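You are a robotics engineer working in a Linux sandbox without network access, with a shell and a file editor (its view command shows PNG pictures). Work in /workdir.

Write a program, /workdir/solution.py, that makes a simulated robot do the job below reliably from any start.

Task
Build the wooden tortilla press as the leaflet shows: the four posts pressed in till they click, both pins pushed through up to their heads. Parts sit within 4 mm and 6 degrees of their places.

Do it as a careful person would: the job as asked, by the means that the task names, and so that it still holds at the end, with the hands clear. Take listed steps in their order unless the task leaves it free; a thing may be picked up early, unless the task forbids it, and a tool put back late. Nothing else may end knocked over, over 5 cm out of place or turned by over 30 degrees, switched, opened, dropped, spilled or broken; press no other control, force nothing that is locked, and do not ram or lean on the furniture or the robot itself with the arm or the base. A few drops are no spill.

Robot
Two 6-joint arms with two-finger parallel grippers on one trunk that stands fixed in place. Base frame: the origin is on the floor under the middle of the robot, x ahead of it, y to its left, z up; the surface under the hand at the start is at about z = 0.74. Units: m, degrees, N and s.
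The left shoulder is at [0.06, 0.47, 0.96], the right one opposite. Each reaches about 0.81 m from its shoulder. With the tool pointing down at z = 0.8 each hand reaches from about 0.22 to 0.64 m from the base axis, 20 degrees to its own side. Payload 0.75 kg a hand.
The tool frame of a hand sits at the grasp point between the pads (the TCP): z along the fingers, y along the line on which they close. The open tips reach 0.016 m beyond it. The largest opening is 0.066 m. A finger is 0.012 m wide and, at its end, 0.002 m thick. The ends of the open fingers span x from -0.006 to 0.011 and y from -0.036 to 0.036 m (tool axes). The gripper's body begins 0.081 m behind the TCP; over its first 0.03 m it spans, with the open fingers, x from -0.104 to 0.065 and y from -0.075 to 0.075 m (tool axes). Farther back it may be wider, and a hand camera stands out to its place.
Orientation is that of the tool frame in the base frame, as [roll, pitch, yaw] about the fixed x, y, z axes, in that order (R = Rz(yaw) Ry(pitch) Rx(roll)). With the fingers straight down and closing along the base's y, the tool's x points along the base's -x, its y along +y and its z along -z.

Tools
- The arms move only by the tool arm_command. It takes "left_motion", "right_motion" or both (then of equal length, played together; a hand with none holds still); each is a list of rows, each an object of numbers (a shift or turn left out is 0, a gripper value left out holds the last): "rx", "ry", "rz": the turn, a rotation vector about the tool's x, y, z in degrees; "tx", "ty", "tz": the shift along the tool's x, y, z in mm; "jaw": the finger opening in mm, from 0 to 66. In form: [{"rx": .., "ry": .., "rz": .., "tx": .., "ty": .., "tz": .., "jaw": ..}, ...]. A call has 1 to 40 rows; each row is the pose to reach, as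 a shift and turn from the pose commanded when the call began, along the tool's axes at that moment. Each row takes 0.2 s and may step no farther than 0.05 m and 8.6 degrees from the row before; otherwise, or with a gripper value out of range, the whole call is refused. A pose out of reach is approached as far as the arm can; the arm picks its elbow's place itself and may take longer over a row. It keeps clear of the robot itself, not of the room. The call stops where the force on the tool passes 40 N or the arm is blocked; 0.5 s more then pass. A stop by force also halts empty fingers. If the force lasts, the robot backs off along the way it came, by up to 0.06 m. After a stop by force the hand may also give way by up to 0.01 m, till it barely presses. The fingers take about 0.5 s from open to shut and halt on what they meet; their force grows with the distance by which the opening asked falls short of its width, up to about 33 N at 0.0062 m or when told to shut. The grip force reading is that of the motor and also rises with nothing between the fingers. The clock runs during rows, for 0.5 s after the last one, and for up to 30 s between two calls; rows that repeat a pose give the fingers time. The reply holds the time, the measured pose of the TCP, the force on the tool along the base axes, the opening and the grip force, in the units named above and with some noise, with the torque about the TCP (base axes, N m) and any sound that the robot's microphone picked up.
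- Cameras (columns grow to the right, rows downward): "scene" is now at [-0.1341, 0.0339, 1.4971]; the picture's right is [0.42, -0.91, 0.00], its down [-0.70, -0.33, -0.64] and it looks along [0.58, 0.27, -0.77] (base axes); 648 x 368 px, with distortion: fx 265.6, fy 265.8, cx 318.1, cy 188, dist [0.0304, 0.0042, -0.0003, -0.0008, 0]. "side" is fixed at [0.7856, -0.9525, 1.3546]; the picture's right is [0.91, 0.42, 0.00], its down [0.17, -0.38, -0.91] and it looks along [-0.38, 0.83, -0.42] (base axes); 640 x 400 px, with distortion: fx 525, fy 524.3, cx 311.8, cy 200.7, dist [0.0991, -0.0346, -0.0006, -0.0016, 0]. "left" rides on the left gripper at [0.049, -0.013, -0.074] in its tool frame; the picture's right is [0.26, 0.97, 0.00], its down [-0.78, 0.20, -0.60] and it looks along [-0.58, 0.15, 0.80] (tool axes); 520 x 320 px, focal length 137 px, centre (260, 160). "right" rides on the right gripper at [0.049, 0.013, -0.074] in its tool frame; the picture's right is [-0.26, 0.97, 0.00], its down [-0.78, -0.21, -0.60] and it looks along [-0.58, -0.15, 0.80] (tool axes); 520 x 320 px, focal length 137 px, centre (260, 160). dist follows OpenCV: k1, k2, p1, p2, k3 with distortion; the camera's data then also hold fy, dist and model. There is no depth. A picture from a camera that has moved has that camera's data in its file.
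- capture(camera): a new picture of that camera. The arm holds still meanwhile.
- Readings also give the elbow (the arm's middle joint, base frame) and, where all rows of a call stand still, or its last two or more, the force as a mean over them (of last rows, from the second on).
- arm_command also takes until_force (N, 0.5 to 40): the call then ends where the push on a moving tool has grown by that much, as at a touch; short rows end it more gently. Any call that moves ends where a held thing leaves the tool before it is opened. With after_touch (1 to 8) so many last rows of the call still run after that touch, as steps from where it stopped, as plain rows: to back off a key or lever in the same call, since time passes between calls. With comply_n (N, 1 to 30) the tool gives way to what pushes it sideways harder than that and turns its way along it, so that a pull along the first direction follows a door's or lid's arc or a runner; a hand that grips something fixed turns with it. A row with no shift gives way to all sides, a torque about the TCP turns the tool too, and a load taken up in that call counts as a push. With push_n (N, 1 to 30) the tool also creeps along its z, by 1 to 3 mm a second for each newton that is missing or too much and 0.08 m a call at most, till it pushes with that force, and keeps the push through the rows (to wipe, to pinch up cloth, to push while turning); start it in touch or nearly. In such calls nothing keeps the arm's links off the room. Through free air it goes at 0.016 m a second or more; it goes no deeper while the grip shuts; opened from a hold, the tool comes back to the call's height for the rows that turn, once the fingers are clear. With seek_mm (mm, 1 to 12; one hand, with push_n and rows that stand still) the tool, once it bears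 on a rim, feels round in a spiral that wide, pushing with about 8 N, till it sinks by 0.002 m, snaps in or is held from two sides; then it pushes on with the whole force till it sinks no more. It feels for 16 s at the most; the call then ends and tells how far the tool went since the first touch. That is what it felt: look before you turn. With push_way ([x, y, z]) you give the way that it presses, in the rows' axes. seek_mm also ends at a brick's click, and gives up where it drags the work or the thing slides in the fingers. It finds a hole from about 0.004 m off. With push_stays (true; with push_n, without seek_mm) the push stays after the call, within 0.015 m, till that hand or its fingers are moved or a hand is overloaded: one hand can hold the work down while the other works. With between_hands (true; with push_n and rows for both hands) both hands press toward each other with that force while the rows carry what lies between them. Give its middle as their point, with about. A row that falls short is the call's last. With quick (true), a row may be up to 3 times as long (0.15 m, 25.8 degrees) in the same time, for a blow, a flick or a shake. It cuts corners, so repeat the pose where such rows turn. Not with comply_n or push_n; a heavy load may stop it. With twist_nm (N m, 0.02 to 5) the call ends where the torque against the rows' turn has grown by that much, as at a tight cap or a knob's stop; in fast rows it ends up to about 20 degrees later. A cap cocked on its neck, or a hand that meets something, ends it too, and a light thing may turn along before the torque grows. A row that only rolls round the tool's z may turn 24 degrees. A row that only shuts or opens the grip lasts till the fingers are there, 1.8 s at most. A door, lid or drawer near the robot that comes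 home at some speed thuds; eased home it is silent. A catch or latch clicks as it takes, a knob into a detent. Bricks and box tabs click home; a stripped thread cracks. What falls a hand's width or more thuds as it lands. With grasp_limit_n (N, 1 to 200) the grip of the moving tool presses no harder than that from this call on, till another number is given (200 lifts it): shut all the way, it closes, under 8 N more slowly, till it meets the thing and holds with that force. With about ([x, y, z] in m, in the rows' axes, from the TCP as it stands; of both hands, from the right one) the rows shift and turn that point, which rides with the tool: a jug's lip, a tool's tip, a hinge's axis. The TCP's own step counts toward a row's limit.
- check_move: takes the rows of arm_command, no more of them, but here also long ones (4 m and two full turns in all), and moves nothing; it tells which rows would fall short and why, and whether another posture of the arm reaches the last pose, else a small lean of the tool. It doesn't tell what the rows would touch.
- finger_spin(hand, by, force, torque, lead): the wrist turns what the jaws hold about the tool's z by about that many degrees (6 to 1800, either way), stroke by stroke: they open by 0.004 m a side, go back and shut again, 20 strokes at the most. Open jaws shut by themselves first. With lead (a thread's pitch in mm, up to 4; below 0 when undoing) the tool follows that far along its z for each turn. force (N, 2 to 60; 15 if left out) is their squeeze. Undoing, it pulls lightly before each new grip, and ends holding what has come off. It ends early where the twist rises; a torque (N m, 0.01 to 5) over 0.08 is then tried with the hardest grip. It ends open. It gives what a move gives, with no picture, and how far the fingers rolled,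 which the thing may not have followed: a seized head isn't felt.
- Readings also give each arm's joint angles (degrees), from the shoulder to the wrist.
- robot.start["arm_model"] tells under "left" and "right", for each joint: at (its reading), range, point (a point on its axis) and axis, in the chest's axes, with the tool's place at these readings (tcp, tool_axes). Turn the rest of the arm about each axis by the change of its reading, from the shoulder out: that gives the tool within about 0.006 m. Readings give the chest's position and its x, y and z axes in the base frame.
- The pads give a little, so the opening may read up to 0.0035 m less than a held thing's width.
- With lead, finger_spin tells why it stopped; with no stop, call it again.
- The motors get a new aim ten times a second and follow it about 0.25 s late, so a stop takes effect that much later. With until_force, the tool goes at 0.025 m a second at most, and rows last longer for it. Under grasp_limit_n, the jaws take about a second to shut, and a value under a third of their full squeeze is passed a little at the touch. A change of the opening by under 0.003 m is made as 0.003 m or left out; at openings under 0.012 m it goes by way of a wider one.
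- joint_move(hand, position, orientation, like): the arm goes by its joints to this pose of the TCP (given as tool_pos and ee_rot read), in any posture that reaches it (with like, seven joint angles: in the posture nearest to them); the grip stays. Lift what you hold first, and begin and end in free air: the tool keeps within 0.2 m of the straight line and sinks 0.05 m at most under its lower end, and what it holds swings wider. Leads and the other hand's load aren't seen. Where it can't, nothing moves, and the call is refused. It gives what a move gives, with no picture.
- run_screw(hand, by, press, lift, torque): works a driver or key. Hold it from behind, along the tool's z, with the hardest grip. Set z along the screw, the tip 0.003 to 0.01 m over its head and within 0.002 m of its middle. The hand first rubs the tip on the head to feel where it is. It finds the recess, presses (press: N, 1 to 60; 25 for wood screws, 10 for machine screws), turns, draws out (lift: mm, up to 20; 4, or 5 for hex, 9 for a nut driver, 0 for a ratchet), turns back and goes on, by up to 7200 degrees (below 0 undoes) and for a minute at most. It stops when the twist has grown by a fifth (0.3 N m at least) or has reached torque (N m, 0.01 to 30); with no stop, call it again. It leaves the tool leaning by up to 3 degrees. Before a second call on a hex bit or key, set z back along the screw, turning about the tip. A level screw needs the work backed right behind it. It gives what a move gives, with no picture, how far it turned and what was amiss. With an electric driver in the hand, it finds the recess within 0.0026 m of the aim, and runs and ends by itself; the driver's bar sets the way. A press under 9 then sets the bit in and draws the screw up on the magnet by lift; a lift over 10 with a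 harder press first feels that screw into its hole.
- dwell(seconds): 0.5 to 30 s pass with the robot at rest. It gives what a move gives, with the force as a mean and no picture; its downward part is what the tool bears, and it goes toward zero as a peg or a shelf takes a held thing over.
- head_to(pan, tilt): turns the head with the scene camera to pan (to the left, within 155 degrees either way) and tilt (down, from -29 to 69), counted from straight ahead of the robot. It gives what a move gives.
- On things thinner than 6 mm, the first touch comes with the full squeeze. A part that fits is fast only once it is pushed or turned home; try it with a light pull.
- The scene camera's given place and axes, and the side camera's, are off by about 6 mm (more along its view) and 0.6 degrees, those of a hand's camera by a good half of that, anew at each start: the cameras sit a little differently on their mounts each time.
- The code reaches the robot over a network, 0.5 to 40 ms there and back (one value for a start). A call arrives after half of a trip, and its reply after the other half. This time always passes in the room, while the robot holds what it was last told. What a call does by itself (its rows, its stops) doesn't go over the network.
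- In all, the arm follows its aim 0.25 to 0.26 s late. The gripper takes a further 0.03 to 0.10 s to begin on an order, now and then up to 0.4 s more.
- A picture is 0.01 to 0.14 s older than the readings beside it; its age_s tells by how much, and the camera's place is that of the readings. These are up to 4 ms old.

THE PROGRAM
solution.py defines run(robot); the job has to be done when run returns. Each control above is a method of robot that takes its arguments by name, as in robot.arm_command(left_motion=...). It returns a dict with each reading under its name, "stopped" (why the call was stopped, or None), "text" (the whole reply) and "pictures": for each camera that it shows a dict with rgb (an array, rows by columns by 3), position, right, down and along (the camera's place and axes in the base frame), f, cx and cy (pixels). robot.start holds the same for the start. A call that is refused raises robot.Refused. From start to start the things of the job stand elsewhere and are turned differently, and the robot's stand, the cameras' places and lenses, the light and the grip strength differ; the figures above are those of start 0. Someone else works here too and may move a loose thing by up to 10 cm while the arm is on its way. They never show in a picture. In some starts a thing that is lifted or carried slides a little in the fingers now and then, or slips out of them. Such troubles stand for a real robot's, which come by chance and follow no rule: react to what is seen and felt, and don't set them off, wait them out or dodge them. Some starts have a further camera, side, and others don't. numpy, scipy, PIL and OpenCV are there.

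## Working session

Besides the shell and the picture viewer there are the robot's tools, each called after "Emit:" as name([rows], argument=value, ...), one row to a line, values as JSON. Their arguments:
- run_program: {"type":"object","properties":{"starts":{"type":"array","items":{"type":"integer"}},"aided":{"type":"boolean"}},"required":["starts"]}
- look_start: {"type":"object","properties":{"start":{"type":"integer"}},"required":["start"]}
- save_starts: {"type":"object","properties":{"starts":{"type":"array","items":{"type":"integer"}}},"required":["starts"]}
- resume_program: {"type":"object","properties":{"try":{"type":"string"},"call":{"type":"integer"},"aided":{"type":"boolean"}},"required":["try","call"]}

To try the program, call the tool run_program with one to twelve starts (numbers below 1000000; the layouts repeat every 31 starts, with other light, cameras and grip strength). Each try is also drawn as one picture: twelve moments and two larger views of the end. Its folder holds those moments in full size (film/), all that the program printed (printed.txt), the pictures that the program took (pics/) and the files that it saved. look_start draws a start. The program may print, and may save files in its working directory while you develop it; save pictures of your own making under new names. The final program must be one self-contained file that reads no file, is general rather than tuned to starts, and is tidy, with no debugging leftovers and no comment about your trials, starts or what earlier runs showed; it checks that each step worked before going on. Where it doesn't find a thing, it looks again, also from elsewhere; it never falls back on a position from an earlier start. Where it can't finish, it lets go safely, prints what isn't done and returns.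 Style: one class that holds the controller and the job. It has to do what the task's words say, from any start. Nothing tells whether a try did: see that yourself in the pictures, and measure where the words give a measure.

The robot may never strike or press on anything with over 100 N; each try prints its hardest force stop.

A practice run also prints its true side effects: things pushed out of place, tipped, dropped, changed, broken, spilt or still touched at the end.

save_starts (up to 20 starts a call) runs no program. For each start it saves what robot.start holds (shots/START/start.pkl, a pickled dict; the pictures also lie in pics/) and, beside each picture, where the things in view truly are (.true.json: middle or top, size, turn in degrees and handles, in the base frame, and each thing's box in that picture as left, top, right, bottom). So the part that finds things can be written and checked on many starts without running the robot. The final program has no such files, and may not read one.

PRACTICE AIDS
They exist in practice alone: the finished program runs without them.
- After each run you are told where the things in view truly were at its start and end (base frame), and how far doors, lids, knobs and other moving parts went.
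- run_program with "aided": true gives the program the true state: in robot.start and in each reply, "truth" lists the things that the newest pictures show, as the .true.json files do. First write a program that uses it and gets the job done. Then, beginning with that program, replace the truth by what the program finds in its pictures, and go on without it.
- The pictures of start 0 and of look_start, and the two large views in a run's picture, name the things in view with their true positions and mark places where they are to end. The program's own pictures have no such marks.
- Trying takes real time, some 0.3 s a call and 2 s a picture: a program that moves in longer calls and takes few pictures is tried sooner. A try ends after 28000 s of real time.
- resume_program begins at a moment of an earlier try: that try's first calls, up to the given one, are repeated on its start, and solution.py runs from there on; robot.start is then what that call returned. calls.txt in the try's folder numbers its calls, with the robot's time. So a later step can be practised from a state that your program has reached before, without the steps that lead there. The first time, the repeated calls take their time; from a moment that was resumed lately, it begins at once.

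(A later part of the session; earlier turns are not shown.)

```bash
cd /workdir && cat src/i_fit.py src/j_job.py
```

```text
    # ------------------------------------------------------------ fitting

    def target(self, job, back, aside=np.zeros(3)):
        """The tool's pose at which the held part is so far back from its place, and so far aside."""
        step = job.step
        return (self.pose(self.host(step)) @ shift(aside - step.way * back) @ step.place @ job.like
                @ inverse(job.part.pose))

    def offset(self, step, part):
        """Where the part's lead is from its place, in the host's axes."""
        lead = part.shape.lead[None]
        return (apply(self.relative(part, self.host(step))[0], lead) - apply(step.place, lead))[0]

    def likeness(self, step, part):
        """Which of its like poses in its place the part is nearest to, and by how many degrees it is off."""
        likes = part.shape.symmetries
        misses = inverse(step.place @ likes) @ self.relative(part, self.host(step))[0]
        angles = np.degrees(Rotation.from_matrix(misses[:, :3, :3]).magnitude())
        return likes[angles.argmin()], angles.min()

    def remaining(self, job):
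        return -self.offset(job.step, job.part) @ job.step.way

    def heading(self, job):
        return self.pose(self.host(job.step))[:3, :3] @ job.step.way

    def align(self, job, back, tolerance, aside=np.zeros(3)):
        lead = apply(job.part.pose, job.part.shape.lead[None])[0]
        self.settle(job.arm, self.target(job, back, aside), tolerance, lead, 5, self.heading(job))

    def advance(self, job, back, force=0.0, aside=np.zeros(3), straight=True):
        """Moves the held part on its way in touch, with a push on top."""
        path = self.line(job.arm, self.target(job, back, aside))
        self.follow(job.arm, path if straight else path[-1:], 0.2 if straight else 0.4, push=force * self.heading(job))
        if job.step.kind == "pin":
            self.loosen(self.base, self.freedom(self.base, 1.5, 0.7, (0.01, 0.01)))

    def glance(self, job):
        for arm in job.watchers:
            self.look(arm.side, self.host(job.step), job.part)

    def seat(self, job):
        """Takes in that the part is in its hole, both at its lead and at the rim."""
        step, part, back = job.step, job.part, self.remaining(job)
        pose = shift(-back * step.way) @ step.place @ job.like
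        axis = step.way @ pose[:3, :3]
        levers = np.vstack([np.cross(np.eye(3), axis) @ adjoint(shift(axis * depth - part.shape.lead))[:3]
                            for depth in (0, step.short + step.rim - back)])
        self.loosen(part, self.freedom(part, 0.5, 0.5))
        self.measure(part, self.host(step), pose, levers.T @ levers / (0.8 * MM) ** 2, np.zeros(6), np.zeros((6, 6)))

    def observe(self, job):
        for arm in job.watchers:
            self.check(arm, self.host(job.step), job.part)

    def new_job(self, arm, step, like):
        return Record(arm=arm, step=step, part=arm.held, like=like, watchers=[arm])

    def approach(self, arm, step):
        """Carries the part before its place. The plate hides the base, so it first stops beside it. Where the hand's
        own camera is no help, the other hand comes to watch."""
        part, other = arm.held, self.other(arm)
        ways = self.present_ways(arm, step, part)
        job, bend = self.new_job(arm, step, part.shape.symmetries[ways.cost.argmin()]), ways.bend[ways.cost.argmin()]
        if step.kind == "plate":
            stops = np.array([self.target(job, step.hover, Y * side) for side in (-0.11, 0.11)])
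            costs = self.reach(arm, stops[:, None])[0] + 10 * norm(stops[:, :3, 3] - self.middle(part), axis=1)
            if np.isfinite(costs.min()):
                self.travel(arm, stops[costs.argmin()], bend)
                self.observe(job)
        self.travel(arm, self.target(job, step.short + step.hover), bend)
        self.observe(job)
        if step.kind == "plate":
            self.align(job, 0.06, 2 * MM)
        if self.blind(arm) and self.spot(other, part, self.host(step)):
            job.watchers.append(other)
        return job

    def feel(self, job, aside):
        """Goes on at the rim, in strokes so short that a part which lands on it does not turn in the fingers. Gives
        whether the lead got past."""
        arm, heading, rim = job.arm, self.heading(job), job.step.short + job.step.rim
        bent = arm.joints + self.bearing(arm, arm.joints, 6 * heading) - self.bearing(arm, arm.joints, 0 * heading)
        stroke = np.clip((chain(arm.side, bent)[-1] - chain(arm.side, arm.joints)[-1])[:3, 3] @ heading, 3 * MM, 6 * MM)
        self.advance(job, rim - stroke, 0, aside)
        if rim - 6 * MM < (left := self.remaining(job)) < rim - stroke + 4.3 * MM:
            self.advance(job, max(left - stroke, rim - 9 * MM), 1, aside)
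        if self.remaining(job) > rim - 3.5 * MM:
            return False
        self.glance(job)
        return self.remaining(job) < rim - 3 * MM

    def enter(self, job):
        """Feeds the part's lead past the rim. Where it lands on the rim it is drawn back, and tried where the hole
        is then likeliest to be."""
        step, rim = job.step, job.step.short + job.step.rim
        spots = combinations(*[np.linspace(-3, 3, 31)] * 2).T @ [np.cross(step.way, X), X]
        catch = np.exp(-(norm(spots[:, None] - spots, axis=2) / 0.7) ** 4)
        chance, drift, spots = (1 + norm(spots, axis=1) ** 2) ** -2.2, np.zeros(3), spots * step.probe
        for _ in range(6 if self.blind(job.arm) and len(job.watchers) + job.arm.mishaps < 2 else 12):
            aside = spots[(catch @ chance).argmax()] - 0.7 * drift
            self.align(job, rim + 8 * MM, 2.5 * MM, aside)
            self.observe(job)
            self.align(job, rim + 4 * MM, 1.1 * MM, aside)
            if self.feel(job, aside):
                return
            landed = self.offset(step, job.part) * (1 - np.abs(step.way))
            drift = (drift + landed - aside) / 2
            for place, trust in ((landed, 0.75), (aside, 0.3)):
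                chance *= 1 - trust * catch[norm(spots - place, axis=1).argmin()]
            self.advance(job, rim + 8 * MM, 0, aside)
            self.loosen(job.part, self.freedom(job.part, 0.3, 1))
        raise Setback(f"the {step.name} does not go in")

    def press(self, job, forces):
        """Pushes the part down, harder and harder, till a post clicks, another part is home or the hand slips."""
        for n, force in enumerate(forces):
            if self.clicked if job.step.clicks else self.remaining(job) < 1 * MM:
                return
            if force > 10 and self.remaining(job) > 5 * MM:
                self.look(job.arm.side, self.host(job.step), job.part)
                if self.remaining(job) > job.step.rim - 3 * MM:
                    raise Setback(f"the {job.step.name} stands on the rim")
            if n and (self.remaining(job) < -4 * MM or norm(self.offset(job.step, job.part)[:2]) > 5 * MM):
                return
            self.advance(job, 0, force, straight=n == 0)

    def lower(self, job):
        """Sets down a part that lies loose in its place, without any push."""
        for _ in range(3):
            self.align(job, 3 * MM, 0.9 * MM)
            self.observe(job)
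            if norm(self.offset(job.step, job.part)[:2]) < 1 * MM:
                break
        self.advance(job, -1.5 * MM)

    def slide(self, job, back):
        """Pushes a pin on in short strokes, for the base would slide away before it. Between the two posts it is
        wiggled where it catches; if it doesn't get into the part that it joins to them, that has to be set anew."""
        wiggles, left = [np.zeros(3), np.zeros(3), Z, -Z, X, -X, 2 * Z, -2 * Z], self.remaining(job)
        while left > back + 0.8 * MM and len(wiggles) > (0 if max(back + 4 * MM, FAR_POST) < left < NEAR_POST else 6):
            self.seat(job)
            goal = left - 12 * MM if left > back + 13 * MM else back - 2.5 * MM
            self.advance(job, goal, 2.5 * (len(wiggles) < 8), wiggles[0] * 1.5 * MM)
            self.glance(job)
            before, left = left, self.remaining(job)
            if left > max(before - 3 * MM, (before + back) / 2):
                del wiggles[0]
        if not back and len(wiggles) > 6 and -1 * MM < left < FAR_POST:
            self.advance(job, -2.5 * MM, 2.5)
            self.glance(job)
        if job.step.lodged < left < NEAR_POST:
            self.first(job.step.joins).done = False
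        if left > job.step.lodged:
            raise Setback(f"the {job.step.name} does not go on")

    def regrip(self, step, part):
        """Takes a part that is in its host but not home, by a grip that can go all the way, and brings it home."""
        shape, like = part.shape, self.likeness(step, part)[0]
        tools, ends = self.pose(part) @ shape.grips, self.pose(self.host(step)) @ step.place @ like @ shape.grips
        runs = np.stack([tools @ shift(0, 0, -0.05), tools, ends, ends @ shift(0, 0, -0.04)], 1)
        tilt, gap = angle_between(tools[:, :3, 2], -Z), np.zeros(len(tools))
        index = np.flatnonzero((tilt < 72) & (shape.widths > 0.01))
        gap[index] = self.room(ends[index, None], shape.widths[index], self.furniture(part))
        cost = shape.weakness + (tilt / step.tilt) ** 2 + self.reluctance(part) + 3 * (1 - gap / 0.005).clip(0) ** 2
        hold = self.best_hold(part, runs, dict.fromkeys(self.arms, np.where(gap > 0.5 * MM, cost, np.inf)),
                              self.furniture(), slice(0, 4))
        if np.isfinite(hold.cost):
            self.take(part, hold)
            self.job = self.new_job(hold.arm, step, like)
            self.complete(self.job, 0)
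        elif step.kind == "pin":
            self.nudge(step, part)
        else:
            raise Setback(f"no hand gets at the {step.name}")

    def nudge(self, step, pin):
        """Pushes a pin that no grip can take home with the shut fingertips, in three strokes."""
        place = step.place @ self.likeness(step, pin)[0]
        tools, ends = self.pose(pin) @ shift(-5 * MM * Y) @ NUDGES, self.pose(self.base) @ place @ NUDGES
        runs = np.stack([tools @ shift(0, 0, -0.045), tools, ends, ends @ shift(0, 0, -0.04)], 1)
        askew = 3 * (NUDGES[:, 1, 2] - 0.3) ** 2 + 2 * NUDGES[:, 1, 0] ** 2
        cost, shut = (angle_between(tools[:, :3, 2], -Z) / 45) ** 2 + askew, np.full(len(runs), -8 * MM)
        options = [(self.rate(arm, runs, cost, shut, self.furniture(pin), slice(0, 4), (4 * MM,)), arm)
                   for arm in self.arms.values()]
        ways, arm = min(options, key=lambda option: option[0].cost.min())
        i = ways.cost.argmin()
        if not np.isfinite(ways.cost[i]):
            raise Setback(f"no hand gets at the {step.name}")
        self.stand_by(self.other(arm))
        self.travel(arm, runs[i, 0], ways.bend[i], 0.03)
        self.watch(arm, pin)
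        start = self.pose(pin) @ shift(-5 * MM * Y) @ NUDGES[i]
        self.glide(arm, start @ shift(0, 0, -0.02), jaw=0)
        self.settle(arm, start, 1.5 * MM)
        pin.sure, left = False, -self.offset(step, pin) @ step.way
        for back in (2 * left / 3, left / 3, -2.5 * MM):
            self.settle(arm, self.pose(self.base) @ place @ shift(-back * Y) @ NUDGES[i], 1.2 * MM, tries=3)
            self.sink(step, pin, max(back, 0))
            self.look(arm.side, self.base)
        self.glide(arm, self.pose(self.base) @ place @ shift(-4 * MM * Y) @ NUDGES[i], 0.3)
        self.glide(arm, self.pose(arm) @ shift(0, 0, -0.04), 0.3)

    def examine(self, step, part):
        """Looks at a part in its host, from elsewhere too if need be. Gives whether it was seen."""
        part.seen, point = 0, apply(self.pose(part), (part.shape.lead + part.shape.centre)[None] / 2)[0]
        for _ in range(3):
            picture = self.close_up(self.middle(part) if step.kind == "pin" else point, 0.11, part)
            if picture:
                self.loosen(self.base, self.freedom(self.base, 0.5, 0.3, (0.01, 0.01)))
                self.study(picture, (self.host(step), part))
            if part.seen or not picture:
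                break
            self.viewpoints.append(self.pose(picture["camera"].parent))
        self.viewpoints.clear()
        return part.seen > 0

    def sits(self, step, part):
        """Whether the part is in its host, if not yet home."""
        offset = self.offset(step, part)
        return (norm(np.cross(offset, step.way)) < (6 * MM if step.slot else 15 * MM)
                and -step.short - step.rim < offset @ step.way < 4 * MM and self.likeness(step, part)[1] < 15)

    def appraise(self, step, part):
        """A released part is done, or has to be gripped again, or counts as loose again."""
        seen = self.examine(step, part)
        if not seen and self.host(step).absent:
            self.doubt_about([self.base])
        if not seen or not self.sits(step, part):
            self.attach(part, None)
            part.step, part.sure = None, False
            raise Setback(f"the {step.name} has not stayed in its place")
        offset = self.offset(step, part)
        if step.clicks:
            part.done = self.clicked
        elif step.kind == "pin":
            part.done = -offset @ step.way < 1.5 * MM
        else:
            part.done = (norm(np.cross(offset, step.way)) < step.tolerance and -offset @ step.way < 2.5 * MM
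                         and self.likeness(step, part)[1] < 3.5)
        part.sure = True

    def complete(self, job, short):
        """Takes a part that has entered its host on to its place, or a pin to so far short of it, and lets it go."""
        if job.step.kind == "pin":
            self.slide(job, short)
        elif job.step.slot:
            self.press(job, (3, 9, 14, 19, 24, 29, 33, 37) if job.step.clicks else (3, 6, 12))
        else:
            self.lower(job)
        self.release(job)

    def insert(self, step):
        """Fetches a part for the step and brings it into its host. Gives that part."""
        job = self.approach(self.fetch(step), step)
        self.job, self.clicked = job, False
        self.enter(job)
        if step.slot:
            self.seat(job)
        self.complete(job, step.short)
        return job.part

    def carry_out(self, step):
        """Brings the step's part into its host, or from there home, and sees how it sits."""
        part = next((thing for thing in self.things if thing.step is step), None)
        if part:
            for arm in self.arms.values():
                if arm.held:
                    self.set_down(arm)
            if part.sure:
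                self.regrip(step, part)
        else:
            part = self.insert(step)
        if not part.done:
            self.appraise(step, part)

    def release(self, job):
        """Leaves the part in its host. One in a slot is in line with it, however it has shifted in the fingers."""
        step, part, back = job.step, job.part, max(self.remaining(job), 0)
        self.job, part.step, part.sure = None, step, False
        self.let_go(job.arm, self.host(step))
        if step.clicks and self.clicked:
            self.put(part, self.base, step.place, spread(0.2, 0.2))
            part.done = part.sure = True
            self.look(job.arm.side, self.base, part)
        elif step.kind == "pin":
            self.sink(step, part, back)
        elif step.slot:
            self.put(part, self.host(step), shift(-back * step.way) @ step.place @ job.like, spread((1, 1, 2), 2))

    def sink(self, step, pin, back):
        """Takes in that a pin lies free in its hole, so far from home. It droops while its centre is outside."""
        droop, pivot = 0.11 / max(step.short + step.rim - back, 0.02), shift(0, back + POST_HALF * MM, 0)
        tilt = turn(X, droop * (back > pin.shape.centre[1] - 4 * MM))
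        self.put(pin, self.base, step.place @ shift(0, POST_HALF * MM, 0) @ tilt @ inverse(pivot),
                 adjoint(pivot) @ spread((0.4, 2.5, 0.4), (droop / 3, 0.1, droop / 3)) @ adjoint(pivot).T)

    # ------------------------------------------------------------ the job

    def wake(self):
        for side, arm in self.arms.items():
            self.calibrate_mount(dict(self.robot.start["pictures"][side], camera=self.cameras[side]), arm)
            self.swing(arm, PARKED)
        self.note(self.robot.head_to(pan=14, tilt=50))
        self.take_stock()

    def withdraw(self, arm):
        """Takes a hand out of whatever it is in: an empty one backwards, a full one upwards."""
        self.relax(arm)
        if not arm.held:
            self.set_jaw(arm, arm.opening + 0.012)
        if self.path_room(arm, [arm.joints, arm.joints], arm.opening)[0][0] < 0.03:
            tool = self.pose(arm)
            try:
                self.glide(arm, shift(0, 0, 0.05) @ tool if arm.held else tool @ shift(0, 0, -0.05), 0.3)
            except Setback:
                self.follow(arm, [self.raised(arm, arm.joints, 0.05)], 0.3)
        if arm.stopped:
            self.swing(arm, arm.joints + arm.lag)

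    def recover(self):
        """After a setback: frees both hands and lays down a part that sits badly in the fingers."""
        job, self.job = self.job, None
        for arm in self.arms.values():
            if arm.held and arm.stopped:
                self.set_jaw(arm, 0)
        if job and job.arm.held:
            if job.part.step or self.clicked or self.remaining(job) < job.step.lodged:
                self.release(job)
            else:
                self.advance(job, job.step.short + job.step.hover)
        for arm in sorted(self.arms.values(), key=lambda arm: bool(arm.held)):
            self.withdraw(arm)
        for arm in self.arms.values():
            if arm.held:
                arm.mishaps += 1
                if arm.mishaps > 1 or not arm.held.sure:
                    self.set_down(arm)
                elif self.blind(arm):
                    self.show(arm)
        if any(not thing.sure or thing.missed > 2 for thing in self.things if thing.kind in FIXTURES):
            self.take_stock()
        if not self.base.sure:
            self.locate(self.base)

    def review(self, last):
        """The pins hold it all together: one that has come back out since it was pushed home is not done."""
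        for pin in self.things:
            if pin.kind == "pin" and pin.step is not last and self.examine(pin.step, pin):
                pin.done = -self.offset(pin.step, pin) @ pin.step.way < 2.5 * MM

    def left_to_do(self):
        return [step for step in STEPS if not any(thing.step is step and thing.done for thing in self.things)]

    def attempt(self, step, troubled):
        """One go at a step; after the last one comes a review. Gives the setback, if there is one."""
        try:
            if any(arm.aim is None for arm in self.arms.values()):
                self.wake()
            if troubled:
                self.recover()
            for arm in self.arms.values():
                if not arm.calibrated:
                    self.calibrate(arm)
            self.carry_out(step)
            if not self.left_to_do():
                self.review(step)
        except TROUBLES as setback:
            return setback
        return None

    def finish(self):
        """Leaves nothing in the hands and takes them clear."""
        for arm in self.arms.values():
            for _ in range(3):
                try:
                    self.withdraw(arm)
                    if arm.held:
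                        self.set_down(arm)
                    self.park(arm)
                    break
                except TROUBLES:
                    continue

    def build(self):
        goes, setback = dict.fromkeys((step.name for step in STEPS), 0), None
        while (steps := self.left_to_do()) and goes[steps[0].name] < PATIENCE:
            goes[steps[0].name] += 1
            setback = self.attempt(steps[0], setback)
            if setback:
                print(f"Setback at the {steps[0].name}: {setback}.")
        self.finish()
        print(f"Not done: {', '.join(step.name for step in steps)}." if steps else "The tortilla press is built.")


def run(robot):
    PressBuilder(robot).build()
```

```bash
cd /workdir && cat src/g_plan.py src/h_hands.py
```

```text
    # ------------------------------------------------------------ planning

    def reach(self, arm, tools):
        """For runs of tool poses, the last axis but two: the strain of the worst pose and the wrist's bend."""
        joints = postures(arm.side, shift(-arm.errors[STAND]) @ tools) - arm.basis @ arm.errors
        cost = strain(joints).max(-2)
        cost[~(np.ptp(joints, axis=-3).max(-1) < 70)] = np.inf
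        return cost.min(-1), cost.argmin(-1)

    @staticmethod
    def room(tools, openings, blocks, table=True):
        """The least clearance of the gripper over runs of tool poses, each run with its own opening."""
        if not len(tools):
            return np.zeros(0)
        points = apply(tools, gripper_skin(openings)[:, None])
        gaps = distances(points, blocks, 0.02)
        if table:
            gaps = np.minimum(gaps, 4 * (points[..., 2] - TABLE))
        return (gaps - SKIN_MARGIN).min((1, 2))

    def rate(self, arm, tools, cost, widths, blocks, checked, margins, most=400):
        """Adds to the cost of runs of tool poses what reach and clearance cost, and picks the jaws' margins."""
        strains, bends = self.reach(arm, tools)
        cost = cost + strains
        index = np.argsort(cost)[:min(np.isfinite(cost).sum(), 4 * most)]
        heights = apply(tools[index], gripper_skin(widths[index])[:, None, ::5])[..., 2].min((1, 2))
        index = index[heights > TABLE][:most]
        total, openings = np.full(len(cost), np.inf), widths.copy()
        for margin in margins:
            wide = np.minimum(widths[index] + 2 * margin, WIDEST)
            gap = self.room(tools[index, checked], wide, blocks)
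            trial = cost[index] + np.where(gap > 1.2 * MM, 5 * np.clip(1 - gap / margins[0], 0, 1) ** 2, np.inf)
            better = trial < total[index]
            total[index[better]], openings[index[better]] = trial[better], wide[better]
            index = index[gap < margin - 1.5 * MM]
        return Record(cost=total, bend=bends, opening=openings)

    @staticmethod
    def reluctance(part):
        """What each grip costs for being like those that have been tried on the part."""
        apart = [norm((part.shape.grips - grip)[:, :3] * [1.5, 1.5, 1.5, 60], axis=(1, 2)) for grip in part.tried]
        return sum(1.5 * np.exp(-each ** 2) for each in apart)

    def best_hold(self, part, runs, costs, blocks, checked, most=400):
        """The best arm and grip, given a run of tool poses for each grip and its other costs for each arm."""
        shape, holds = part.shape, []
        for side, arm in self.arms.items():
            ways = self.rate(arm, runs, costs[side], shape.widths, blocks, checked, (8 * MM, 5 * MM, 3 * MM), most)
            i = ways.cost.argmin()
            holds.append(Record(cost=ways.cost[i], arm=arm, grip=shape.grips[i], width=shape.widths[i],
                                bend=ways.bend[i], opening=ways.opening[i]))
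        return min(holds, key=lambda hold: hold.cost)

    def plan_pick(self, part, onward, pose=None, most=400):
        """The best hold for taking the part from where it lies, given what each grip costs further on."""
        pose = self.pose(part) if pose is None else pose
        tools = pose @ part.shape.grips
        runs = np.stack([tools @ shift(0, 0, -0.05), tools @ shift(0, 0, -0.02), tools, shift(0, 0, 0.04) @ tools], 1)
        tilt = angle_between(tools[:, :3, 2], -Z)
        cost = np.where(tilt < 72, (tilt / 50) ** 2 + self.reluctance(part), np.inf)
        return self.best_hold(part, runs, {side: onward[side] + cost for side in self.arms},
                              self.furniture(part) + placed(pose, part.shape.blocks), slice(0, 3), most)

    def host(self, step):
        return self.first(step.host)

    def place_ways(self, arm, step, part, grips, widths):
        """What each grip costs for bringing the part to its place."""
        host = self.pose(self.host(step))
        goal, back = host @ step.entered, host[:3, :3] @ -step.way
        tools = goal @ grips
        runs = np.stack([shift(back * step.hover) @ tools, shift(back * step.hover / 2) @ tools, tools,
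                         tools @ shift(0, 0, -0.04)], 1)
        tilt = angle_between(tools[:, :3, 2], -Z)
        lead = apply(inverse(grips), part.shape.lead[None])[:, 0]
        cost = np.where(tilt < 65, (tilt / step.tilt) ** 2 + step.sight * hidden(lead) + 8 * norm(lead, axis=1), np.inf)
        blocks = self.furniture(part) + placed(goal, part.shape.blocks)
        ways = self.rate(arm, runs, cost, widths, blocks, slice(2, 4), (5 * MM,))
        index = np.flatnonzero(np.isfinite(ways.cost))
        ways.cost[index[self.room(runs[index, :3], widths[index], self.furniture(part)) < 2 * MM]] = np.inf
        return ways

    def present_ways(self, arm, step, part):
        """What it costs to place the part as it is held, in each of its like poses."""
        likes = part.shape.symmetries
        return self.place_ways(arm, step, part, likes @ inverse(part.pose), np.full(len(likes), arm.width))

    def place_costs(self, arm, step, part):
        """For each of the shape's grips, the least cost of placing the part in any of its like poses."""
        shape = part.shape
        cost = self.place_ways(arm, step, part, shape.grips, shape.widths).cost.reshape(len(shape.symmetries), -1)
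        return np.tile(cost.min(0), len(cost)) + shape.weakness

    def onward(self, step, part):
        """For each arm, what it costs to go on from each grip to the part's place, with two handovers at most."""
        shape, table = part.shape, handover_table(part.shape)
        cost = {side: self.place_costs(arm, step, part) for side, arm in self.arms.items()}
        for _ in range(2):
            handed = {side: np.tile((table + cost[self.other(arm).side]).min(1), len(shape.symmetries))
                      for side, arm in self.arms.items()}
            cost = {side: np.minimum(cost[side], handed[side] + shape.weakness + 0.5) for side in cost}
        return cost

    def meeting(self, part, giver, given, taken):
        """The best pose in the air for handing the part over between two grips."""
        taker = self.other(giver)
        wrists = [apply(grip, -HAND * Z[None])[0] - part.shape.centre for grip in (given, taken)]
        across = unit(wrists[0] - wrists[1]) * (1 if giver.side == "left" else -1)
        up = wrists[0] + wrists[1] + 1e-3 * given[:3, 0]
        level = inverse(frame(across, unit(up - across * (up @ across)), part.shape.centre))
        x, y, z, yaw, pitch, roll = combinations((0.36, 0.43), (-0.08, 0.0, 0.08), (0.85, 0.89, 0.95),
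                                                 (-45, -20, 0, 20, 45), range(-75, 51, 25), (-20, 0, 20))
        poses = shift(np.c_[x, y, z]) @ turn(Z, yaw) @ turn(Y, pitch) @ turn(X, roll) @ level
        backs = [standoff(part.shape, grip) + 0.03 for grip in (given, taken)]
        runs = [(poses @ grip)[:, None] @ shift(np.outer([0, -back], Z)) for grip, back in zip((given, taken), backs)]
        (cost, bends), (more, more_bends) = self.reach(giver, runs[0]), self.reach(taker, runs[1])
        cost = cost + more + 12 * (z - 0.85) + (yaw / 60) ** 2 + (roll / 40) ** 2
        index = np.argsort(cost)[:min(np.isfinite(cost).sum(), 150)]
        blocks = self.furniture(part)
        points = np.hstack([apply(run[index, k], gripper_skin(0.05)[::2]) for run in runs for k in (0, 1)]
                           + [apply(poses[index], part.shape.skin)])
        index = index[np.minimum(distances(points, blocks), points[..., 2] - TABLE - 0.02).min(1, initial=1) > 0.02]
        if len(index):
            i = index[0]
            return Record(pose=poses[i], cost=cost[i], bends=(bends[i], more_bends[i]), backs=backs)
        return None

    def plan_handover(self, arm, part, onward):
        """The best grip for the other hand and where the hands meet for it."""
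        shape, grip = part.shape, inverse(part.pose)
        handover_table(shape)
        cost = handovers(shape, grip, arm.width) + onward[self.other(arm).side]
        best = Record(cost=np.inf)
        for i in np.argsort(cost)[:12]:
            meeting = self.meeting(part, arm, grip, shape.grips[i]) if cost[i] < best.cost else None
            if meeting and cost[i] + meeting.cost / 2 < best.cost:
                best = Record(cost=cost[i] + meeting.cost / 2, grip=shape.grips[i], width=shape.widths[i],
                              meeting=meeting)
        return best

    # ------------------------------------------------------------ taking and handing over

    def grip_pose(self, part, hold, back=0.0):
        return self.pose(part) @ hold.grip @ shift(0, 0, -back)

    def watch(self, arm, part):
        """Looks with the hand's camera. The part has to show well, the less so the more often it has been tried."""
        self.look(arm.side, part)
        if part.seen < max(SURE_SHARE - 0.05 * (len(part.tried) + part.drags), GOOD_SHARE):
            self.doubt_about([part])

    def check(self, arm, *things):
        """Looks with the hand's camera at things that may be hidden; they must not be plainly absent."""
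        self.look(arm.side, *things)
        self.doubt_about([thing for thing in things if thing.absent])

    @staticmethod
    def doubt_about(things):
        for thing in things:
            thing.sure = thing.done
        if things:
            raise Setback(" and ".join(thing.kind for thing in things) + " not where expected")

    def close_on(self, arm, part, hold):
        """Shuts the fingers on the part, which then lies square and midway between them."""
        self.set_jaw(arm, 0)
        if not -5 * MM < arm.opening - hold.width < 2.5 * MM:
            part.sure = is_held(part)
            raise Setback(f"the grip on the {part.kind} is {arm.opening / MM:.0f} mm wide")
        miss = to_twist(inverse(hold.grip) @ self.relative(arm, part)[0]) * [1, 0, 1, 0, 1, 0]
        arm.held, arm.width, arm.mishaps = part, hold.width, 0
        self.put(part, arm, inverse(hold.grip @ from_twist(miss)), np.zeros((6, 6)))
        self.loosen(part, self.freedom(part, 1.5, 2.5))

    def let_go(self, arm, parent):
        """Leaves the held part where it is and draws the hand back."""
        part, arm.held = arm.held, None
        self.attach(part, parent)
        self.loosen(part, spread(1, 2))
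        self.relax(arm)
        self.set_jaw(arm, arm.width + 0.01)
        self.glide(arm, self.pose(arm) @ shift(0, 0, -0.04), 0.3)

    def take(self, part, hold):
        arm = hold.arm
        self.stand_by(self.other(arm))
        part.tried.append(hold.grip)
        self.travel(arm, self.grip_pose(part, hold, 0.05), hold.bend, hold.opening)
        self.watch(arm, part)
        self.settle(arm, self.grip_pose(part, hold, 0.025), 3 * MM)
        self.watch(arm, part)
        run = np.array([[self.grip_pose(part, hold, back) for back in (0, 0.02)]])
        gap = self.room(run, np.array([hold.opening]), self.furniture())[0]
        if gap < 0.3 * MM:
            raise Setback(f"no room to grip the {part.kind}")
        self.settle(arm, self.grip_pose(part, hold, 0.02), np.clip(gap / 3, 0.8 * MM, 1.5 * MM))
        self.glide(arm, self.grip_pose(part, hold, 0.003), 0.25)
        self.settle(arm, self.grip_pose(part, hold), 1.5 * MM, tries=2)
        self.close_on(arm, part, hold)

    def pick(self, part, hold):
        self.take(part, hold)
        self.glide(hold.arm, shift(0, 0, 0.04) @ self.pose(hold.arm), 0.3)
        self.check(hold.arm, part)
        if len(part.tried) > 1 and self.blind(hold.arm):
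            self.show(hold.arm)

    def hand_over(self, giver, part, hold):
        taker, meeting = self.other(giver), hold.meeting
        self.stand_by(taker)
        self.travel(giver, meeting.pose @ inverse(part.pose), meeting.bends[0])
        self.check(giver, part)
        self.travel(taker, self.grip_pose(part, hold, meeting.backs[1]), meeting.bends[1], hold.width + 0.016)
        self.check(taker, part)
        self.settle(taker, self.grip_pose(part, hold, standoff(part.shape, hold.grip)), 2 * MM)
        self.look(taker.side, part)
        self.glide(taker, self.grip_pose(part, hold, 0.003), 0.25)
        self.settle(taker, self.grip_pose(part, hold), 1.2 * MM, tries=3)
        self.close_on(taker, part, hold)
        giver.held = None
        self.set_jaw(giver, giver.width + 0.016)
        self.glide(giver, self.pose(giver) @ shift(0, 0, -meeting.backs[0]), 0.4)
        self.look(giver.side, part)
        self.look(taker.side, part)
        if self.blind(taker):
            self.loosen(part, self.freedom(part, 0.7, 2))
            self.spot(giver, part)

    def blind(self, arm):
        """Whether the hand's own camera can't tell how the part sits in the fingers."""
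        return arm.held.kind == "pin" or self.vagueness(arm, self.pose(arm), arm.held) > 1.7 * MM

    def show(self, arm):
        """Holds the part out to the other hand's camera, for it may have turned in the fingers."""
        self.stand_by(self.other(arm))
        self.travel_to(arm, SHOWING * [np.sign(SHOULDERS[arm.side][1]), 1, 1, 1, 1, 1])
        self.loosen(arm.held, self.freedom(arm.held, 2, 5))
        if self.spot(self.other(arm), arm.held) and not arm.held.seen:
            self.doubt_about([arm.held])

    def set_down(self, arm):
        """Lays the held part on a free spot of the table, flat if the grip lets it."""
        part, shape = arm.held, arm.held.shape
        turns = np.vstack([shape.lies[:2, None] @ shape.symmetries]).reshape(-1, 4, 4) @ inverse(part.pose)
        turns = np.vstack([turns[np.argsort(turns[:, 2, 2])[:1]], turn(X, 180)[None]])
        turns[:, :3, 3] -= apply(turns @ part.pose, shape.model.middle[None])[:, 0]
        own = np.vstack([apply(part.pose, shape.model.corners), gripper_skin(arm.width + 0.01)])
        turns[:, 2, 3] += TABLE + (1.5 if part.sure else 6) * MM - apply(turns, own)[..., 2].min(1)
        x, y, yaw, way = combinations(np.arange(0.3, 0.61, 0.04), np.arange(-0.3, 0.61, 0.04), range(0, 360, 45),
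                                      (0, 1))
        tools = shift(np.c_[x, y, 0 * x]) @ turn(Z, yaw) @ turns[way.astype(int)]
        gaps = distances(apply(tools @ part.pose, shape.skin[::3]), self.furniture(part), 0.05).min(1)
        cost = 2 * way + angle_between(tools[:, :3, 2], -Z) / 30 + 80 * (0.05 - gaps) + 4 * np.abs(y - 0.2)
        inside = within(self.table, np.c_[x, y], -0.02 - shape.model.radius)
        runs = np.stack([shift(0, 0, 0.05) @ tools, tools, tools @ shift(0, 0, -0.04)], 1)
        ways = self.rate(arm, runs, np.where((gaps > 0.006) & inside, cost, np.inf), np.full(len(runs), arm.width),
                         self.furniture(part), slice(0, 3), (5 * MM,))
        i = ways.cost.argmin()
        if not np.isfinite(ways.cost[i]):
            raise Setback(f"no room to lay the {part.kind} down")
        self.stand_by(self.other(arm))
        self.travel(arm, runs[i, 0], ways.bend[i])
        self.glide(arm, tools[i], 0.2)
        part.sure = False
        self.let_go(arm, None)

    def pick_up(self, step):
        """Picks the handiest part for the step, or first drags it to where it is handled better."""
        parts = [thing for thing in self.things if thing.kind == step.kind and thing.parent is None]
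        for part in parts:
            if self.sits(step, part):
                self.attach(part, self.host(step))
                part.step, part.sure = step, False
                raise Setback(f"the {step.name} is already in its host")
        onward = self.onward(step, parts[0])
        hold, part = min(((self.plan_pick(part, onward), part) for part in parts), key=lambda each: each[0].cost)
        route = None
        for each in parts if step.kind != "plate" else ():
            route = self.plan_drag(each, onward, route.cost if route else min(hold.cost, 30) - each.drags) or route
        if route:
            self.drag(route)
        elif np.isfinite(hold.cost):
            self.pick(part, hold)
        else:
            part.sure = False
            raise Setback(f"no way to handle the {part.kind}")

    def fetch(self, step):
        """Gets a part for the step into a hand that can place it. Gives that arm."""
        for _ in range(8):
            arm = next((arm for arm in self.arms.values() if arm.held), None)
            if not arm:
                self.survey()
                self.pick_up(step)
                continue
            part = arm.held
            if part.kind != step.kind:
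                self.set_down(arm)
                continue
            direct = self.present_ways(arm, step, part).cost.min()
            hold = self.plan_handover(arm, part, self.onward(step, part)) if direct > 5 else Record(cost=np.inf)
            if hold.cost + 1.5 < direct:
                self.hand_over(arm, part, hold)
            elif np.isfinite(direct):
                self.stand_by(self.other(arm))
                return arm
            else:
                self.set_down(arm)
        raise Setback(f"the {step.name} is hard to get hold of")

    def stand_by(self, arm):
        """Takes an idle hand to its own side."""
        if self.pose(arm)[1, 3] * np.sign(SHOULDERS[arm.side][1]) < 0.4:
            self.travel_to(arm, STANDING_BY)
```

```bash
cd /workdir && cat src/a_geom.py | sed -n 1,175p; ls keep/033_start324 | head; cat tmp/pics.py
```

```text
"""Builds the wooden tortilla press with two arms.

One Kalman filter holds the poses of all things and the errors of the arms and cameras. It is fed by fitting the
edges of solid models to the pictures. Grasps, handovers and paths are searched for on that estimate.
Lengths are in metres and angles in degrees, except in the shapes, which are drawn in millimetres.
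"""
from functools import lru_cache
from types import SimpleNamespace as Record

import cv2
import numpy as np
from scipy.linalg import block_diag
from scipy.ndimage import gaussian_filter
from scipy.spatial import ConvexHull
from scipy.spatial.transform import Rotation

MM = 0.001
TABLE = 0.74
X, Y, Z = np.eye(3)
norm = np.linalg.norm


# ---------------------------------------------------------------- poses

def shift(*offset):
    """The pose(s) that only shift, given as x, y, z or as an array of vectors."""
    offset = np.asarray(offset if len(offset) == 3 else offset[0], float)
    pose = np.tile(np.eye(4), offset.shape[:-1] + (1, 1))
    pose[..., :3, 3] = offset
    return pose


def turn(axis, degrees):
    """The pose(s) that only turn about a unit axis."""
    angle = np.radians(degrees)[..., None, None]
    cross = np.zeros((4, 4))
    cross[:3, :3] = np.cross(np.eye(3), axis)
    return np.eye(4) + np.sin(angle) * cross + (1 - np.cos(angle)) * (cross @ cross)


def frame(y_axis, z_axis, origin=(0, 0, 0)):
    pose = shift(origin)
    pose[:3, :3] = np.c_[np.cross(y_axis, z_axis), y_axis, z_axis]
    return pose


def inverse(pose):
    result = pose.copy()
    result[..., :3, :3] = np.swapaxes(pose[..., :3, :3], -1, -2)
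    result[..., :3, 3:] = -result[..., :3, :3] @ pose[..., :3, 3:]
    return result


def apply(pose, points):
    return points @ np.swapaxes(pose[..., :3, :3], -1, -2) + pose[..., None, :3, 3]


def from_twist(twist):
    """A pose from a shift and a rotation vector in radians."""
    pose = shift(twist[:3])
    pose[:3, :3] = cv2.Rodrigues(np.array(twist[3:], float))[0]
    return pose


def to_twist(pose):
    return np.r_[pose[:3, 3], Rotation.from_matrix(pose[:3, :3]).as_rotvec()]


def adjoint(pose):
    rotation = pose[:3, :3]
    return np.block([[rotation, np.cross(np.eye(3), pose[:3, 3]) @ rotation], [np.zeros((3, 3)), rotation]])


def spread(millimetres, degrees):
    """The covariance of a twist with these standard deviations."""
    return np.diag(np.r_[np.ones(3) * millimetres * MM, np.ones(3) * np.radians(degrees)] ** 2)


def unit(vector):
    return vector / (norm(vector, axis=-1, keepdims=True) + 1e-12)


def combinations(*axes):
    """One array for each of the axes, which together list all combinations of their values."""
    return np.array(np.meshgrid(*axes, indexing="ij")).reshape(len(axes), -1)


def angle_between(a, b):
    return np.degrees(np.arccos(np.clip((a * b).sum(-1), -1, 1)))


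# ---------------------------------------------------------------- the arms

SHOULDERS = {"left": np.array([0.06, 0.47, 0.96]), "right": np.array([0.06, -0.47, 0.96])}
UPPER_ARM, ELBOW_SET, FOREARM, HAND = 0.30585, 11.227, 0.3, 0.1998
JOINT_AXES = (Z, Y, Y, Z, Y, Z)
LINKS = (shift(0, 0, 0), shift(0, 0, 0), shift(UPPER_ARM * turn(Y, ELBOW_SET)[:3, 2]), shift(0, 0, 0),
         shift(0, 0, FOREARM), shift(0, 0, 0))
STIFFNESS = np.radians([72, 265, 227, 55, 100, 30])
JOINT_RANGE = np.array([[-175, -104, 15, -175, -105, -175], [175, 70, 178, 175, 126, 175.0]])


def chain(side, joints):
    """The frames of the six joints and of the tool."""
    frames, pose = [], shift(SHOULDERS[side])
    for i, (link, axis) in enumerate(zip(LINKS, JOINT_AXES)):
        pose = pose @ link @ turn(axis, joints[..., i])
        frames.append(pose)
    return frames + [pose @ shift(0, 0, HAND)]


def joint_torques(frames, point, force):
    """The torque about each joint of a force at a point of the hand."""
    return np.array([joint[:3, :3] @ axis @ np.cross(point - joint[:3, 3], force)
                     for joint, axis in zip(frames, JOINT_AXES)])


def telling(side, joints):
    """A matrix that keeps the part of a change of the joints which shows at the tool."""
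    frames = chain(side, joints)
    axes = np.array([joint[:3, :3] @ axis for joint, axis in zip(frames, JOINT_AXES)])
    moves = np.c_[np.radians(np.cross(axes, frames[6][:3, 3] - np.array(frames)[:6, :3, 3])) / MM, 3 * axes]
    return np.linalg.solve(moves @ moves.T + 1.5 * np.eye(6), moves @ moves.T)


def gravity_torques(frames, payload):
    """The torque of the arm's weight and of a payload about each joint."""
    places = [frames[2][:3, 3], frames[4][:3, 3], (frames[4][:3, 3] + frames[6][:3, 3]) / 2, frames[6][:3, 3]]
    weights = 9.81 * np.array([1.0, 0.7, 0.7, payload])
    return np.array([frames[i][:3, :3] @ JOINT_AXES[i] @ np.cross(weights @ (places - frames[i][:3, 3]) if i < 2 else
                                                                  weights[1:] @ (places[1:] - frames[i][:3, 3]), -Z)
                     for i in range(6)])


def hand_camera_mount(side):
    way = 1 if side == "left" else -1
    pose = shift(0.0487, -0.0128 * way, -0.0742)
    pose[:3, :3] = Rotation.from_matrix([[0.2561 * way, -0.7752, -0.5774], [0.9666, 0.2049 * way, 0.1538 * way],
                                         [-0.0009 * way, -0.5975, 0.8018]]).as_matrix()
    return pose


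def postures(side, tool):
    """The joint angles that reach the tool pose(s), for both ways to bend the wrist; NaN out of reach."""
    wrist = tool[..., :3, 3] - HAND * tool[..., :3, 2] - SHOULDERS[side]
    waist = np.degrees(np.arctan2(wrist[..., 1], wrist[..., 0]))
    cosine = ((wrist ** 2).sum(-1) - UPPER_ARM ** 2 - FOREARM ** 2) / (2 * UPPER_ARM * FOREARM)
    bend = np.arccos(np.where(np.abs(cosine) < 1, cosine, np.nan))
    lean = (np.arctan2(norm(wrist[..., :2], axis=-1), wrist[..., 2])
            - np.arctan2(FOREARM * np.sin(bend), UPPER_ARM + FOREARM * cosine))
    shoulder, elbow = np.degrees(lean) - ELBOW_SET, np.degrees(bend) + ELBOW_SET
    rest = turn(Y, -shoulder - elbow) @ turn(Z, -waist) @ tool
    pitch = np.degrees(np.arccos(np.clip(rest[..., 2, 2], -1, 1)))
    return np.stack([np.stack([waist, shoulder, elbow,
                               np.degrees(np.arctan2(way * rest[..., 1, 2], way * rest[..., 0, 2])), way * pitch,
                               np.degrees(np.arctan2(way * rest[..., 2, 1], -way * rest[..., 2, 0]))], -1)
                     for way in (1, -1)], -2)


def in_range(joints):
    return (joints > JOINT_RANGE[0]).all() and (joints < JOINT_RANGE[1]).all()


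def strain(joints):
    """How awkward a posture is: grows near the joints' stops and near straight joints, infinite beyond."""
    room = np.minimum(joints - JOINT_RANGE[0], JOINT_RANGE[1] - joints)
    room = np.concatenate([(room - [3, 1.5, 3, 5, 4, 5]) / [10, 5, 10, 20, 12, 15],
                           (joints[..., 2:3] - ELBOW_SET - 13) / 22, (np.abs(joints[..., 4:5]) - 10) / 20], -1)
    cost = (2 * np.clip(1 - room, 0, 1) ** 2).sum(-1) + (joints[..., 3] / 110) ** 2 + 0.3 * (joints[..., 4] < 0)
    return np.where((room > 0).all(-1), cost, np.inf)


# ---------------------------------------------------------------- shapes

COLOURS = dict(table=(205, 165, 115), brown=(180, 108, 70), green=(70, 170, 70), red=(235, 65, 65),
calls.txt
film
film.png
pics
printed.txt
solution.py
import cv2, glob, numpy as np, sys
run, t0, t1 = sys.argv[1], float(sys.argv[2]), float(sys.argv[3])
fs = [f for f in sorted(glob.glob(f'runs/{run}/pics/*.png')) if not f.split('/')[-1].startswith('000')]
caps = [l.split() for l in open(f'runs/{run}/calls.txt') if 'capture' in l]
print(len(fs), len(caps))
tiles=[]
for f,c in zip(fs,caps):
    if t0<=float(c[1])<=t1:
        im=cv2.resize(cv2.imread(f),(420,258)); cv2.putText(im,c[1]+' '+f.split('/')[-1],(4,16),0,0.55,(255,255,0),2); tiles.append(im)
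tiles=tiles[:12]
while len(tiles)%3: tiles.append(tiles[0]*0)
cv2.imwrite('tmp/m.png',np.vstack([np.hstack(tiles[i:i+3]) for i in range(0,len(tiles),3)]))
```

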